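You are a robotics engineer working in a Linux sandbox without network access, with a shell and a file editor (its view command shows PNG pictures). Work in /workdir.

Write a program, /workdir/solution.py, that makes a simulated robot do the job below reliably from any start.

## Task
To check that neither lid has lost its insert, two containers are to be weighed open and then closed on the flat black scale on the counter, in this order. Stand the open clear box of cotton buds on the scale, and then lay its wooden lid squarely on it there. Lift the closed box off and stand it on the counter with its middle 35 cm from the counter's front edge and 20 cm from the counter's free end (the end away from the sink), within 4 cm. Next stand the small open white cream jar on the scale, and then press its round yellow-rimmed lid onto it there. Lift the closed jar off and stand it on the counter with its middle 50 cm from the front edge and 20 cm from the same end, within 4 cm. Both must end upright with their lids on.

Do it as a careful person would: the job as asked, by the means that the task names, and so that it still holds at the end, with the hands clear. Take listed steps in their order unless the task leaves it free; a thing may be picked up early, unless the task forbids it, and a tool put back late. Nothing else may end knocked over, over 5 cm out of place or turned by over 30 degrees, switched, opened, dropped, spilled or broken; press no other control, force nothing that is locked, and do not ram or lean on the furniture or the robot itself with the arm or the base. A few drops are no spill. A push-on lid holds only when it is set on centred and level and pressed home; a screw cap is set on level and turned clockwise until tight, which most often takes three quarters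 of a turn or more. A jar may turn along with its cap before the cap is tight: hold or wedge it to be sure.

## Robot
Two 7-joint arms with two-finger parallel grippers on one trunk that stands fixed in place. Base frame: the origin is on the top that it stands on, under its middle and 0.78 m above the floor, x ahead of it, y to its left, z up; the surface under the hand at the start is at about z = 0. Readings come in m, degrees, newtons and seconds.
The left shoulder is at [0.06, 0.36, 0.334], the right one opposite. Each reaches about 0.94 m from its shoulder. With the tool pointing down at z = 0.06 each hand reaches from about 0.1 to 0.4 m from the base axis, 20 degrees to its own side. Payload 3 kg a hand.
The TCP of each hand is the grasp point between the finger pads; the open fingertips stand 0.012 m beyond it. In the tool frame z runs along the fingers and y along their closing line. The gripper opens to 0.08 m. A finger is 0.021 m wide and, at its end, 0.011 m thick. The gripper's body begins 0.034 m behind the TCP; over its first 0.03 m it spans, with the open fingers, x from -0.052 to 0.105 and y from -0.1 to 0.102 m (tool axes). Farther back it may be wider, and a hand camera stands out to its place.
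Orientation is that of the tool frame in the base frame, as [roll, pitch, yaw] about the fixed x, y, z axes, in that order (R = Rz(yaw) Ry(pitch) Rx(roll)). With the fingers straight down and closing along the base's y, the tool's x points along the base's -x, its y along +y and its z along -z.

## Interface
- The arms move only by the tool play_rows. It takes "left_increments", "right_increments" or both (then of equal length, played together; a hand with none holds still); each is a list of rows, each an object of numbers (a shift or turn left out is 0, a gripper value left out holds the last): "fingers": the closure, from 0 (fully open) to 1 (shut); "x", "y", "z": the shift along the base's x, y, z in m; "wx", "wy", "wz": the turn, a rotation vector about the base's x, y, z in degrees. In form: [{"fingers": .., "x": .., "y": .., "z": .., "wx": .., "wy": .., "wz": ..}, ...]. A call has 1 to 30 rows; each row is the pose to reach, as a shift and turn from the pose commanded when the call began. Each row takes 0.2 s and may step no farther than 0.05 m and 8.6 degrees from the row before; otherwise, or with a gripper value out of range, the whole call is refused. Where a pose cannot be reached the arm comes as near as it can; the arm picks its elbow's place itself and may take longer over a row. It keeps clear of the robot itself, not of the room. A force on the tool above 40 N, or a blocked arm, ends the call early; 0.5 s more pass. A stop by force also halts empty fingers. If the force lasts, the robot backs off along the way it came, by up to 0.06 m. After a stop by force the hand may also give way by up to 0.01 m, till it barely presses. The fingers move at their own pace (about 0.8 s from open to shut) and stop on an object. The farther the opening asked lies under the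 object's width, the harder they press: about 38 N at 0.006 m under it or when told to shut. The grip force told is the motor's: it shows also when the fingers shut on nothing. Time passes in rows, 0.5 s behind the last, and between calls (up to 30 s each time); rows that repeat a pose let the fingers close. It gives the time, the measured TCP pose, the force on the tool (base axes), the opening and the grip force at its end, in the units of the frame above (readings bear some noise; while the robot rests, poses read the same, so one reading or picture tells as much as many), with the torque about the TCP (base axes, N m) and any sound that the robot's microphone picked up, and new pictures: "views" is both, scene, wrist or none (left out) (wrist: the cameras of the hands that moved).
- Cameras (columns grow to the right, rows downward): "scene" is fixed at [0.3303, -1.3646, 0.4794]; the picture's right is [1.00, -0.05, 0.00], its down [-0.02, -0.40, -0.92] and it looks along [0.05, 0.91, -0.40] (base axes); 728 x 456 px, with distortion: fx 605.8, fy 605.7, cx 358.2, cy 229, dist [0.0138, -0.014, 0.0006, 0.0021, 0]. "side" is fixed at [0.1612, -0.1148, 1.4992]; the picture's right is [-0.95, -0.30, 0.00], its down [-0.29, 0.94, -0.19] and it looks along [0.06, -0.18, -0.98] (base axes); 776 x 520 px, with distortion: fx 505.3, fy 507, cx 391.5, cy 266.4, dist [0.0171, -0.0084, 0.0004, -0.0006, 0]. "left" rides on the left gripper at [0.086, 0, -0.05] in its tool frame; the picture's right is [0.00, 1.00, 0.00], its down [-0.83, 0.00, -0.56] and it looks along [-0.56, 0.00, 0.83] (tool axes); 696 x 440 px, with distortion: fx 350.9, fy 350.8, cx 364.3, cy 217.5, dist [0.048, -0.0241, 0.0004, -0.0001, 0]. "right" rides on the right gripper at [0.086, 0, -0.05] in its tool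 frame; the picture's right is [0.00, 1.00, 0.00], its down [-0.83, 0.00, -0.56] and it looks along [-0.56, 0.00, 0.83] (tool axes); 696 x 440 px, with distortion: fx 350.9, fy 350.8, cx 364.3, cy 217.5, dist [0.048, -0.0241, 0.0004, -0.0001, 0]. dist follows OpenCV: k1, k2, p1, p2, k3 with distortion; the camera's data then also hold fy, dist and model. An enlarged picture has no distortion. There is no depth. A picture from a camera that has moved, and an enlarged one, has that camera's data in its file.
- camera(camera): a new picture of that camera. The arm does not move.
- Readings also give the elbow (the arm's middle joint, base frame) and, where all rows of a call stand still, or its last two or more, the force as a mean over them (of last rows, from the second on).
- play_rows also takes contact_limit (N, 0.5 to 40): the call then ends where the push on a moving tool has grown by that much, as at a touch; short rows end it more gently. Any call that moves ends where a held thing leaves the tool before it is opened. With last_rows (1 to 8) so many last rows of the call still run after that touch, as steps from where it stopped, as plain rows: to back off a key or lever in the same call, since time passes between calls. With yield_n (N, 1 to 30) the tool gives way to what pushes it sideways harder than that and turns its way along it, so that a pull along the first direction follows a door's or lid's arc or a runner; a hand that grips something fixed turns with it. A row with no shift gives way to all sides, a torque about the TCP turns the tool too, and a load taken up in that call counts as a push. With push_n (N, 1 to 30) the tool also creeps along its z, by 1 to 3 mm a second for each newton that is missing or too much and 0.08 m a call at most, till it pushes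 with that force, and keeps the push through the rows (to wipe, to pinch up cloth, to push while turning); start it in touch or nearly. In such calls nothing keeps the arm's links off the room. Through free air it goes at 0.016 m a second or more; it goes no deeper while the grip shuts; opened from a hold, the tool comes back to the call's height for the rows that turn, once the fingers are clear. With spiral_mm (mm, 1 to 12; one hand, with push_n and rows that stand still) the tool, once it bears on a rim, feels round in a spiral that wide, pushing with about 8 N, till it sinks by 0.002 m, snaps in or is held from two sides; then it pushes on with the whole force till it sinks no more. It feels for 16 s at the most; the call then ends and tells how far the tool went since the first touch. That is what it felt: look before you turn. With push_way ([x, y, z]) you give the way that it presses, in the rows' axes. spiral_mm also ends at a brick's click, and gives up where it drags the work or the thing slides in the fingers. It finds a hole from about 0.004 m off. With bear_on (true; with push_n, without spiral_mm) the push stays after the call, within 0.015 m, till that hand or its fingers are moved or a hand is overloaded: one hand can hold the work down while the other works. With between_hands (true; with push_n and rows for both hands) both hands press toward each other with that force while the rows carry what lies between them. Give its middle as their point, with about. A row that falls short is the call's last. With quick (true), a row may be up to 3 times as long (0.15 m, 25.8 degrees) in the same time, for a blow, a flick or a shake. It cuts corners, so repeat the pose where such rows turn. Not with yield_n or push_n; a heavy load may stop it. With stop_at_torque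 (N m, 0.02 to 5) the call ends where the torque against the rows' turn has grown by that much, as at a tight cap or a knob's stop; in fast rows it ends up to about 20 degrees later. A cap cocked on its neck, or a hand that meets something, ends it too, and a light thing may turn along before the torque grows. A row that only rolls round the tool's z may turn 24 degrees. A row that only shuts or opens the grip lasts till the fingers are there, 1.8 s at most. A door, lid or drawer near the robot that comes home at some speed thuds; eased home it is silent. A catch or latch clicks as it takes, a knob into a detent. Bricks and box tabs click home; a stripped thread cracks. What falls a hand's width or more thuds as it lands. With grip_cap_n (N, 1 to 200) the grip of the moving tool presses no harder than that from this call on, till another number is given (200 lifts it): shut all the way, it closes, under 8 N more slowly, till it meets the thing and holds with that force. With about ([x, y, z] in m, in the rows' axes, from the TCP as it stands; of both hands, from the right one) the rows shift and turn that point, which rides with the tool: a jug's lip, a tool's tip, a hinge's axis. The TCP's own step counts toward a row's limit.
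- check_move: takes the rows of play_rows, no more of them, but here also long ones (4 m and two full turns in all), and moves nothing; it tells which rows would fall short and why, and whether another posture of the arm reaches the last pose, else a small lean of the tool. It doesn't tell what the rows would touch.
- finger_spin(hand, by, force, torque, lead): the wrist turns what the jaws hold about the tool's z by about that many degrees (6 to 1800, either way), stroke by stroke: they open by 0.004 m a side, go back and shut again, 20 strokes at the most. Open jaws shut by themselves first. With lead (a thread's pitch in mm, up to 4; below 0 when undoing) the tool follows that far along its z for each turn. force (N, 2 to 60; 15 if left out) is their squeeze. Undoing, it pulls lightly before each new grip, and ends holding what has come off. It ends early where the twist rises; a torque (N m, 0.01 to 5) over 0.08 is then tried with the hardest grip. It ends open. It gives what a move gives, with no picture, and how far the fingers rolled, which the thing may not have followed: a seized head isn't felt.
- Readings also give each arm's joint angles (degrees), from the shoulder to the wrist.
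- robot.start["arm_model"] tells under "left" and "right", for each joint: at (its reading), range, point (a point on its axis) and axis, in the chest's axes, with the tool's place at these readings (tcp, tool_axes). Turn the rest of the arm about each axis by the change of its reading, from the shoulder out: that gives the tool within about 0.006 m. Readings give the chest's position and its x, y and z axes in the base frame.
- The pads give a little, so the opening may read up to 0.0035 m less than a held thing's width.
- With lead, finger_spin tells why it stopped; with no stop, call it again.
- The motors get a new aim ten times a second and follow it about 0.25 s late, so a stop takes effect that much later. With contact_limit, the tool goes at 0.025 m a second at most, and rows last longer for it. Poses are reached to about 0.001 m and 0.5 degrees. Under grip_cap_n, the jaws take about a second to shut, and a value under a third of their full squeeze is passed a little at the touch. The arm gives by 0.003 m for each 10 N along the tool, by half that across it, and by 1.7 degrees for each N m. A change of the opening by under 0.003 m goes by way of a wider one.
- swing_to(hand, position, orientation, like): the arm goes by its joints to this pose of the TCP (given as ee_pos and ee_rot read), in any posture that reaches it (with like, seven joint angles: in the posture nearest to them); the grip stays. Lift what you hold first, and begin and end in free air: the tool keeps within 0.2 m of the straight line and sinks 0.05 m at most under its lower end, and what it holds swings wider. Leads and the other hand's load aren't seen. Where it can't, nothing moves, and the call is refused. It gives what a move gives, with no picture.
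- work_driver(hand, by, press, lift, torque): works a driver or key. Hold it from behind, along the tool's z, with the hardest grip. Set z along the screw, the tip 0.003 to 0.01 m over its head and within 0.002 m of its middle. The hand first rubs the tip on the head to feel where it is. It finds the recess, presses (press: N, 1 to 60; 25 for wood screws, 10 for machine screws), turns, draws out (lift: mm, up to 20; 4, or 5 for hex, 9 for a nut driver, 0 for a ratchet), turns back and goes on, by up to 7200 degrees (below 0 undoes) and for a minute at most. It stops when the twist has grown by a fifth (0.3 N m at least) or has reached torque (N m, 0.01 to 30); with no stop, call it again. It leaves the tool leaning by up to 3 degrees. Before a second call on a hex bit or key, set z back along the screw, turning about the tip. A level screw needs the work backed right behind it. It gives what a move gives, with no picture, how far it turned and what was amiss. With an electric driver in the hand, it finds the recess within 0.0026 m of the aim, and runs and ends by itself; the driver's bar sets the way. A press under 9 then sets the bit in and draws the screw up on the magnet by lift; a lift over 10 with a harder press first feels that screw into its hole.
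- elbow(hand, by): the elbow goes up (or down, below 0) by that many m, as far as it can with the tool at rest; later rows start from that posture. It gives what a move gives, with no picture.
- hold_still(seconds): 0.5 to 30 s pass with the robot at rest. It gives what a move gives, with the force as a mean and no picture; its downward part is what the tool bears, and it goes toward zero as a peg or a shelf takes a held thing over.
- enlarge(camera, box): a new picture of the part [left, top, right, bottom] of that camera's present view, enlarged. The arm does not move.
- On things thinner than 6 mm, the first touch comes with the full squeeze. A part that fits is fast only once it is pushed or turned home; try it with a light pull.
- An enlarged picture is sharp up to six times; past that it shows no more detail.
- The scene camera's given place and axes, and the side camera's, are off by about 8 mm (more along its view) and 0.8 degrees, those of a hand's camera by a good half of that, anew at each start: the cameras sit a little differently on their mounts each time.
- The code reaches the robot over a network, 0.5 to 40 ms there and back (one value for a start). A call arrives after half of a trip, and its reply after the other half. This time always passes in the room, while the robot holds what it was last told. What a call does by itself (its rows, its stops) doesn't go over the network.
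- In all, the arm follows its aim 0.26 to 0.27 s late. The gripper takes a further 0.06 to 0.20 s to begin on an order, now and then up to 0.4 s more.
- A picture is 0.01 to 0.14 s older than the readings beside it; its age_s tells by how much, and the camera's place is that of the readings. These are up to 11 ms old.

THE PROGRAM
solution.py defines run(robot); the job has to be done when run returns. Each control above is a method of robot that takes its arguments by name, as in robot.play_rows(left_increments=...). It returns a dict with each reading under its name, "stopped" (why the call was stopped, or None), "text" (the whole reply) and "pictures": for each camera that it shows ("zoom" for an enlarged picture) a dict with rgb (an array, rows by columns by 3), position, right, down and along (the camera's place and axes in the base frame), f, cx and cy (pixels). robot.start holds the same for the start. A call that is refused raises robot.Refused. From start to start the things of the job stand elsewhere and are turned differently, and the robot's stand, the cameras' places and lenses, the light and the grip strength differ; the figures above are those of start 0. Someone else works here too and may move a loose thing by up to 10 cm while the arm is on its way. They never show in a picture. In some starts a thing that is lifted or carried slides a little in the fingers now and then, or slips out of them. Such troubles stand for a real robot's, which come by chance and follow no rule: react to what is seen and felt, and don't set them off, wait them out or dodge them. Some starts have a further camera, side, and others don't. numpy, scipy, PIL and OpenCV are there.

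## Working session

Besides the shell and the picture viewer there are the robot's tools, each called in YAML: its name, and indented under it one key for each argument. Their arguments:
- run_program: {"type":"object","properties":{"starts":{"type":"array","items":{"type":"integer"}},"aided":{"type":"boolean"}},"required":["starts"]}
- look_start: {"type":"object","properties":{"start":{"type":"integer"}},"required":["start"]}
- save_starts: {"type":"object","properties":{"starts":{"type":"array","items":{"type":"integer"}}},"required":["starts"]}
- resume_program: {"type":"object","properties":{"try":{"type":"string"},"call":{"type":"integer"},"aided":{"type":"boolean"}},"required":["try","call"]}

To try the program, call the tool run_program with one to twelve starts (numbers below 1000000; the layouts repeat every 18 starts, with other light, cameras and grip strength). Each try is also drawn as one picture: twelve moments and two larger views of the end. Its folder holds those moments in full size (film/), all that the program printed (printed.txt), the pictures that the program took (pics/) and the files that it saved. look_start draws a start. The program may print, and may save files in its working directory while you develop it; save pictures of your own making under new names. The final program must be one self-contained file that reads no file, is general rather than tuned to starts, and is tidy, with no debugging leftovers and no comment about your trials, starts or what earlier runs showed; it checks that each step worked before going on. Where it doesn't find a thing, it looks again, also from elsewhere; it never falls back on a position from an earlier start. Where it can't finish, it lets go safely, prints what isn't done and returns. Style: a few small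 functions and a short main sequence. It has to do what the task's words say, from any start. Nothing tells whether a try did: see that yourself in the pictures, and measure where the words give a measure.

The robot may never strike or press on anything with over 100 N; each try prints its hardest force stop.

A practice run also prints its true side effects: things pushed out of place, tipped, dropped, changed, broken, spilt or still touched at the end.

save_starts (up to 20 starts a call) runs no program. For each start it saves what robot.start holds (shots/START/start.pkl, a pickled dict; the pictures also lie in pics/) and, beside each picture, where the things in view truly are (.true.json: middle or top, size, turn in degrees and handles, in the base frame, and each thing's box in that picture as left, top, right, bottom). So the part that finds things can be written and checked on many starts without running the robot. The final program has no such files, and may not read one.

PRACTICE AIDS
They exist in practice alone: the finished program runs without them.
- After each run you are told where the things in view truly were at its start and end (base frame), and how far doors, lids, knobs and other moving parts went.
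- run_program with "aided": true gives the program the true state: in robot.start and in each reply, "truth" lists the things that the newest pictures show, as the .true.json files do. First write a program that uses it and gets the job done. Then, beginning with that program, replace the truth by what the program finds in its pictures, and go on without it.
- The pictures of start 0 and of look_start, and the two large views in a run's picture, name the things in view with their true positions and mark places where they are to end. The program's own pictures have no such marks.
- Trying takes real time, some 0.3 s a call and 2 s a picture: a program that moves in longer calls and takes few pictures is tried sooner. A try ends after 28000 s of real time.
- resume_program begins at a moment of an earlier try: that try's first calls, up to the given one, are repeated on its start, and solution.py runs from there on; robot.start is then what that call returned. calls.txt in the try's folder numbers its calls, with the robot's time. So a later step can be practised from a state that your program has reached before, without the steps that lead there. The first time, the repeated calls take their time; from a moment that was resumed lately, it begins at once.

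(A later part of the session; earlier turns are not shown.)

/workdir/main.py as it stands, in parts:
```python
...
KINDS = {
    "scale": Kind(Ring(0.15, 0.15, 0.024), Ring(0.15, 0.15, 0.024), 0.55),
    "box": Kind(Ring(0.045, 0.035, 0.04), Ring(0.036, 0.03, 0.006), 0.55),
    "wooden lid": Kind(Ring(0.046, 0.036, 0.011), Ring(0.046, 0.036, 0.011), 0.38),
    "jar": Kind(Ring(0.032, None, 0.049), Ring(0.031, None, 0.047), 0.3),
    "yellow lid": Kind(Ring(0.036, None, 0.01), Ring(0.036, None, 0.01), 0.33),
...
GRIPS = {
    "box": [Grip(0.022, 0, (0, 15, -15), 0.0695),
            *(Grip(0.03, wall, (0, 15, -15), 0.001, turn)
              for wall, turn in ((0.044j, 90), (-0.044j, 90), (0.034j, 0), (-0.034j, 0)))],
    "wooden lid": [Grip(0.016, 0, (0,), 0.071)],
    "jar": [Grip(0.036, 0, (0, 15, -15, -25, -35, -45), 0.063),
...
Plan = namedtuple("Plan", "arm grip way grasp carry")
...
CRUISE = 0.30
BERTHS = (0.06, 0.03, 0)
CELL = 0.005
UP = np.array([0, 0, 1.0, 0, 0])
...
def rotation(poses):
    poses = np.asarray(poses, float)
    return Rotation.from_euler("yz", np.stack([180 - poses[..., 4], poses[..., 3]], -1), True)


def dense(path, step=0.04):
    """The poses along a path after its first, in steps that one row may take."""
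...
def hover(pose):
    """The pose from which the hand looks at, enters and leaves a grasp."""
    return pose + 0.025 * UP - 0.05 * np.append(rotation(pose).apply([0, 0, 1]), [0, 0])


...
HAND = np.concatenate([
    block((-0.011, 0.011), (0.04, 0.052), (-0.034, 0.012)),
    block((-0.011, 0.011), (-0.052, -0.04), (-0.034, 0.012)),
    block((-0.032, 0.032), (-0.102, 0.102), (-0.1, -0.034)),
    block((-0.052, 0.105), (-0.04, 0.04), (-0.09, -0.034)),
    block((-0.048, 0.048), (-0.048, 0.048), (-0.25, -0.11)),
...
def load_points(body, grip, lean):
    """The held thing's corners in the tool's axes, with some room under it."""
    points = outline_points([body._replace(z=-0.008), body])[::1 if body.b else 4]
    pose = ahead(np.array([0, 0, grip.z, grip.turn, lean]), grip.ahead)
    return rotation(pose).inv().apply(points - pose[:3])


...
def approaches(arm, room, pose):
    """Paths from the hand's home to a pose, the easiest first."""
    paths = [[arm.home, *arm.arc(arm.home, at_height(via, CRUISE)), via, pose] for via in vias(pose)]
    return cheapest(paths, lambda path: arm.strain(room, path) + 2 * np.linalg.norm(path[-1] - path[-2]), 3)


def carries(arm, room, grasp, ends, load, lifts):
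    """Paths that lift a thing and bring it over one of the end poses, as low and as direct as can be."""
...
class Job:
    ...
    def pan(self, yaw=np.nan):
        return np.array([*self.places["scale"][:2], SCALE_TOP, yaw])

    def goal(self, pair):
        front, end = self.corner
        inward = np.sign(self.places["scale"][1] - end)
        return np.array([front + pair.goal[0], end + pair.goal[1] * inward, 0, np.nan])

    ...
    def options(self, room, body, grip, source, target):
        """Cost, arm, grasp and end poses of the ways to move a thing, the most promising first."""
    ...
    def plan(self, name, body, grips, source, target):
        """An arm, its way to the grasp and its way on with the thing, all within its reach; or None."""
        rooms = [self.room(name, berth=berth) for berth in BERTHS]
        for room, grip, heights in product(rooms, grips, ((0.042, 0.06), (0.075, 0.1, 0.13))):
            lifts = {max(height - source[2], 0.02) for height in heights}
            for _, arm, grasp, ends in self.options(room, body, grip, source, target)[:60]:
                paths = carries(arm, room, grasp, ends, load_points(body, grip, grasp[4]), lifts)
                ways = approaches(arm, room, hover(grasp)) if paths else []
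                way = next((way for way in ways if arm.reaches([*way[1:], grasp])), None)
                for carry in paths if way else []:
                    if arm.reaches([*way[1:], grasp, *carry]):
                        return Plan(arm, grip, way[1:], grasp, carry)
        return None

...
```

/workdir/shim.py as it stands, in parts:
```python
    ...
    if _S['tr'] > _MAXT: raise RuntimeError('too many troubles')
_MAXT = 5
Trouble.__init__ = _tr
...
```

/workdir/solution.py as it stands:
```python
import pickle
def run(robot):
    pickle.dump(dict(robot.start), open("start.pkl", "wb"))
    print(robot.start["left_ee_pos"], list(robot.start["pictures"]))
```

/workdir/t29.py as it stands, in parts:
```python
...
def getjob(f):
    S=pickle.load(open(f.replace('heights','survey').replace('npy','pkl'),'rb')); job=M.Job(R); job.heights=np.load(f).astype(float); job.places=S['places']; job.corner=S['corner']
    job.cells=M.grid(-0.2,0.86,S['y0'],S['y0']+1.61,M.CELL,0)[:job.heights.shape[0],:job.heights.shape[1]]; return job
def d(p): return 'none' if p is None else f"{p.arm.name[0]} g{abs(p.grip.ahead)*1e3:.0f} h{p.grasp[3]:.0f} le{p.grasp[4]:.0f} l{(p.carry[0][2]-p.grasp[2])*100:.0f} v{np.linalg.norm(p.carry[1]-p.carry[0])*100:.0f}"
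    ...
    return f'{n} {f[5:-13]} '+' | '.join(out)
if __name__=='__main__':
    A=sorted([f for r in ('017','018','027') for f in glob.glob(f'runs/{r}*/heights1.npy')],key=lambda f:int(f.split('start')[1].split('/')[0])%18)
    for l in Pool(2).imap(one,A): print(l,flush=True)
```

```bash
cd /workdir && cat > t30.py <<'E'
import glob,pickle,numpy as np,warnings,sys,time
from multiprocessing import Pool
warnings.simplefilter('ignore')
import main as M
from itertools import product
from t29 import getjob,d
LOW,HIGH=(0.042, 0.06), (0.075, 0.1, 0.13)
def plan(job,name,body,grips,source,target,order,cache):
    for b,gi,heights in order(len(grips)):
        key=(b,gi,heights)
        if key not in cache:
            room=job.room(name,berth=b); grip=grips[gi]; cache[key]=None
            lifts={max(h-source[2],0.02) for h in heights}
            for _,arm,grasp,ends in job.options(room,body,grip,source,target)[:60]:
                paths=M.carries(arm,room,grasp,ends,M.load_points(body,grip,grasp[4]),lifts)
                ways=M.approaches(arm,room,M.hover(grasp)) if paths else []
                if ways: cache[key]=M.Plan(arm,grip,ways[0][1:],grasp,paths[0]); break
        if cache[key]: return cache[key],b
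    return None,0
ORD=[lambda n:[(0,g,h) for g in range(n) for h in (LOW,HIGH)],
     lambda n:[(b,g,h) for b in (.06,.03,0) for g in range(n) for h in (LOW,HIGH)],
     lambda n:[(b,g,h) for t in ((.06,.03),(0,)) for g in range(n) for h in (LOW,HIGH) for b in t],
     lambda n:[(b,g,h) for b in (.04,0) for g in range(n) for h in (LOW,HIGH)]]
def clear(p,ys):
    poses=M.dense([*p.way,p.grasp,*p.carry],0.01); ax=M.rotation(poses).as_matrix()
    P=(poses[:,None,:3]+M.HAND@ax.transpose(0,2,1)).reshape(-1,3)
    al=ax[:,:,2]; fl=poses[:,:3]-0.207*al; o=np.cross(al,np.cross(fl-p.arm.shoulder,al)); W=fl-0.088*o/np.linalg.norm(o,axis=1,keepdims=True)
    S=np.array([[x,ys+0.51,0.175] for x in np.arange(0.362,0.435,0.005)])
    return min(M.spatial.cKDTree(P).query(S)[0].min()-0.006, M.spatial.cKDTree(W).query(S)[0].min()-0.066)
def one(f):
    n=int(f.split('start')[1].split('/')[0])%18; out=[]
    job=getjob(f); ys=job.places['scale'][1]
    if n in (0,3,6) and not f.endswith('1.npy'):
        job.places['jar']=np.array([*{0:(0.138,-0.136),3:(0.111,-0.226),6:(0.054,-0.15)}[n],0,0])
        for k in ('box','wooden lid'): job.places.pop(k,0)
    for a in job.arms: a.shift=np.zeros(3)
    def both(name,body,grips,src,tgt):
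        cache={}; r=[plan(job,name,body,grips,src,tgt,o,cache) for o in ORD]
        sig=[p and (p.grip,round(p.carry[0][2]-p.grasp[2],3)) for p,b in r]
        if len(set(sig))>1 or min(clear(p,ys) for p,b in r if p)<0.03:
            out.append(f'{n} {f[5:-4].replace("start","").replace("/heights",":")} {name[:4]}{"*" if src[2]>0.01 else ""}: '+' | '.join(f'b{b*100:.0f} {d(p)[2:]} c{clear(p,ys)*1e3:.0f}' if p else 'none' for p,b in r))
    if not f.endswith('1.npy'):
        both('jar',M.KINDS['jar'].body,M.GRIPS['jar'],job.places['jar'],job.pan(0)); return '\n'.join(out)
    for pair in M.PAIRS:
        c,l=pair.container,pair.lid
        body=M.KINDS[c].body; room=job.room(c)
        def later(yaw):
            w=job.options(room,body,pair.grip,job.pan(yaw),job.goal(pair)); return w[0][0] if w else np.inf
        tgt=job.pan(min(range(-90,90,15),key=later) if body.b else 0)
        both(c,body,M.GRIPS[c],job.places[c],tgt); job.places[c]=tgt
        try: both(l,M.KINDS[l].body,M.GRIPS[l],job.places[l],tgt+[0,0,pair.seat+.01,0])
        except ValueError: pass
        del job.places[c]; job.places[l]=tgt+[0,0,pair.seat,0]
        lb=M.KINDS[l].body
        both(l,lb._replace(z=pair.seat+lb.z),[pair.grip],tgt,job.goal(pair)); job.places[l]=np.nan_to_num(job.goal(pair))+[0,0,pair.seat,0]
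    return '\n'.join(out)
def safe(f):
    try: return one(f)
    except Exception as e: return f'{f} {e!r}'
if __name__=='__main__':
    lay=lambda f:int(f.split('start')[1].split('/')[0])%18
    A=[f for r in ('015','016','017','018','027','032') for f in glob.glob(f'runs/{r}*/heights1.npy')]+[f for r in ('014','015','016','017','018','027') for f in glob.glob(f'runs/{r}*/heights2.npy') if lay(f) in (0,3,6)]
    for l in Pool(2).imap(safe,sorted(A,key=lay)):
        if l: print(l,flush=True)
E
time python t30.py
```

```text
0 018_108:1 jar: b0 g0 h15 le-35 l6 v0 c29 | b6 g0 h30 le-25 l13 v0 c78 | b3 g0 h30 le-25 l6 v0 c52 | b4 g0 h45 le-45 l6 v0 c54
0 027_126:1 jar: b0 g0 h0 le-35 l4 v0 c37 | b6 g0 h90 le-25 l13 v0 c75 | b3 g0 h90 le-25 l6 v0 c48 | b4 g0 h45 le-25 l6 v0 c54
0 014_54:2 jar: b0 g0 h15 le-35 l6 v0 c28 | b6 g0 h90 le-25 l6 v0 c47 | b6 g0 h90 le-25 l6 v0 c47 | b4 g0 h15 le-35 l6 v0 c25
0 018_108:2 jar: b0 g0 h0 le-35 l6 v0 c29 | b6 g0 h45 le-25 l6 v0 c57 | b6 g0 h45 le-25 l6 v0 c57 | b4 g0 h0 le-35 l6 v0 c29
0 027_126:2 jar: b0 g0 h15 le-35 l6 v0 c27 | b6 g0 h30 le-25 l13 v0 c73 | b3 g0 h30 le-25 l6 v0 c47 | b4 g0 h45 le-25 l6 v0 c53
1 017_91:1 wood*: b0 g40 h0 le-50 l2 v0 c402 | b6 g40 h0 le-50 l11 v0 c402 | b3 g40 h0 le-50 l2 v0 c402 | b4 g40 h0 le-50 l2 v0 c402
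2 027_128:1 wood*: b0 g40 h0 le-50 l2 v0 c402 | b6 g40 h0 le-50 l11 v0 c402 | b3 g40 h0 le-50 l2 v0 c402 | b4 g40 h0 le-50 l2 v0 c402
3 015_57:1 jar: b0 g0 h75 le-45 l6 v0 c-4 | b6 g0 h75 le-45 l6 v10 c23 | b6 g0 h75 le-45 l6 v10 c23 | b4 g0 h75 le-45 l6 v10 c23
3 017_93:1 jar: b0 g0 h75 le-45 l6 v0 c-4 | b6 g0 h75 le-45 l6 v10 c23 | b6 g0 h75 le-45 l6 v10 c23 | b4 g0 h75 le-45 l6 v10 c23
3 018_111:1 jar: b0 g0 h75 le-45 l13 v16 c39 | b3 g0 h75 le-40 l13 v16 c50 | b3 g0 h75 le-40 l13 v16 c50 | b0 g0 h75 le-45 l13 v16 c39
3 027_129:1 jar: b0 g0 h75 le-45 l6 v0 c-4 | b6 g0 h75 le-45 l6 v10 c20 | b6 g0 h75 le-45 l6 v10 c20 | b4 g0 h75 le-45 l6 v10 c20
3 032_147:1 jar: b0 g0 h60 le-45 l6 v10 c11 | b3 g0 h60 le-45 l13 v10 c40 | b3 g0 h60 le-45 l13 v10 c40 | b4 g0 h60 le-45 l13 v10 c40
3 015_57:2 jar: b0 g0 h75 le-45 l6 v10 c22 | b6 g0 h75 le-45 l6 v10 c22 | b6 g0 h75 le-45 l6 v10 c22 | b4 g0 h75 le-45 l6 v10 c22
3 017_93:2 jar: b0 g0 h75 le-45 l10 v0 c14 | b6 g0 h45 le-45 l10 v10 c27 | b6 g0 h45 le-45 l10 v10 c27 | b4 g0 h75 le-45 l13 v0 c33
3 027_129:2 jar: b0 g0 h90 le-45 l6 v10 c-3 | b6 g0 h75 le-45 l13 v10 c34 | b6 g0 h75 le-45 l13 v10 c34 | b4 g0 h75 le-45 l13 v0 c33
6 017_96:1 box: b0 g0 h-24 le15 l4 v0 c179 | b3 g44 h66 le0 l4 v0 c207 | b3 g44 h66 le0 l4 v0 c207 | b4 g44 h66 le0 l4 v0 c207
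6 018_114:1 box: b0 g0 h-24 le15 l4 v0 c179 | b3 g44 h66 le15 l4 v0 c261 | b3 g44 h66 le15 l4 v0 c261 | b0 g0 h-24 le15 l4 v0 c179
6 027_132:1 box: b0 g0 h-24 le15 l4 v0 c180 | b3 g44 h66 le0 l4 v0 c209 | b3 g44 h66 le0 l4 v0 c209 | b4 g44 h66 le0 l4 v0 c209
6 027_132:2 jar: b0 g0 h90 le-25 l6 v0 c57 | b6 g0 h90 le-25 l13 v0 c85 | b3 g0 h90 le-25 l6 v0 c57 | b4 g0 h90 le-25 l6 v0 c62
7 017_97:1 wood*: b0 g40 h0 le-50 l2 v0 c402 | b6 g40 h0 le-50 l11 v0 c402 | b3 g40 h0 le-50 l2 v0 c402 | b4 g40 h0 le-50 l4 v0 c402
7 027_133:1 wood*: b0 g40 h0 le-50 l2 v0 c402 | b6 g40 h0 le-50 l11 v0 c402 | b3 g40 h0 le-50 l2 v0 c402 | b4 g40 h0 le-50 l2 v0 c402
9 017_99:1 wood*: b0 g40 h-15 le-50 l2 v0 c423 | b3 g40 h-15 le-50 l2 v0 c423 | b3 g40 h-15 le-50 l2 v0 c423 | b4 g40 h-15 le-50 l4 v0 c421
10 016_46:1 wood*: b0 g40 h0 le-50 l2 v0 c402 | b6 g40 h0 le-50 l11 v0 c402 | b3 g40 h0 le-50 l2 v0 c402 | b4 g40 h0 le-50 l2 v0 c402
10 018_118:1 wood*: b0 g40 h0 le-50 l2 v0 c402 | b6 g40 h0 le-50 l11 v0 c402 | b3 g40 h0 le-50 l2 v0 c402 | b4 g40 h0 le-50 l2 v0 c402
12 017_102:1 wood*: b0 g40 h-15 le-50 l2 v0 c423 | b3 g40 h-15 le-50 l4 v0 c421 | b3 g40 h-15 le-50 l4 v0 c421 | b4 g40 h-15 le-50 l2 v0 c423
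14 018_122:1 box: b0 g0 h-18 le0 l4 v0 c218 | b6 g44 h72 le0 l4 v0 c244 | b6 g44 h72 le0 l4 v0 c244 | b4 g44 h72 le0 l4 v0 c244
14 018_122:1 wood*: b0 g40 h0 le-50 l2 v0 c402 | b6 g40 h0 le-50 l11 v0 c402 | b3 g40 h0 le-50 l2 v0 c402 | b4 g40 h0 le-50 l2 v0 c402
15 015_33:1 wood*: b0 g40 h-15 le-50 l2 v0 c423 | b3 g40 h-15 le-50 l4 v0 c421 | b3 g40 h-15 le-50 l4 v0 c421 | b4 g40 h-15 le-50 l4 v0 c421
17 032_143:1 wood*: b0 g40 h0 le-50 l2 v0 c402 | b6 g40 h0 le-50 l11 v0 c402 | b3 g40 h0 le-50 l2 v0 c402 | b4 g40 h0 le-50 l2 v0 c402
real	5m27.327s
user	10m31.212s
sys	0m10.818s
```

```bash
cd /workdir && python - <<'E'
s=open('main.py').read()
s=s.replace("BERTHS = (0.06, 0.03, 0)\n","""# The berths to give tall things, and with them the heights to carry at, in the order of preference.
BERTHS = (0.06, 0.03, 0)
LOW, HIGH = (0.042, 0.06), (0.075, 0.1, 0.13)
LEEWAYS = ((0.06, LOW), (0.03, LOW), (0.06, HIGH), (0.03, HIGH), (0, LOW), (0, HIGH))
""")
s=s.replace("""        rooms = [self.room(name, berth=berth) for berth in BERTHS]
        for room, grip, heights in product(rooms, grips, ((0.042, 0.06), (0.075, 0.1, 0.13))):
""","""        for grip, (berth, heights) in product(grips, LEEWAYS):
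            room = self.room(name, berth=berth)
""")
open('main.py','w').write(s)
E
sed -n 724,742p main.py; awk 'length>115' main.py; cat main.py shim.py | sed 's/^_MAXT = 5/_MAXT = 8/' > solution.py; python -c "import ast;ast.parse(open('solution.py').read())"
```

```text
    def plan(self, name, body, grips, source, target):
        """An arm, its way to the grasp and its way on with the thing, all within its reach; or None."""
        for grip, (berth, heights) in product(grips, LEEWAYS):
            room = self.room(name, berth=berth)
            lifts = {max(height - source[2], 0.02) for height in heights}
            for _, arm, grasp, ends in self.options(room, body, grip, source, target)[:60]:
                paths = carries(arm, room, grasp, ends, load_points(body, grip, grasp[4]), lifts)
                ways = approaches(arm, room, hover(grasp)) if paths else []
                way = next((way for way in ways if arm.reaches([*way[1:], grasp])), None)
                for carry in paths if way else []:
                    if arm.reaches([*way[1:], grasp, *carry]):
                        return Plan(arm, grip, way[1:], grasp, carry)
        return None

    # Handling.

    def pick(self, plan, name, body, below=0):
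        """Look at a thing from close by and take it; False if the plan does not suit it as it lies."""
```

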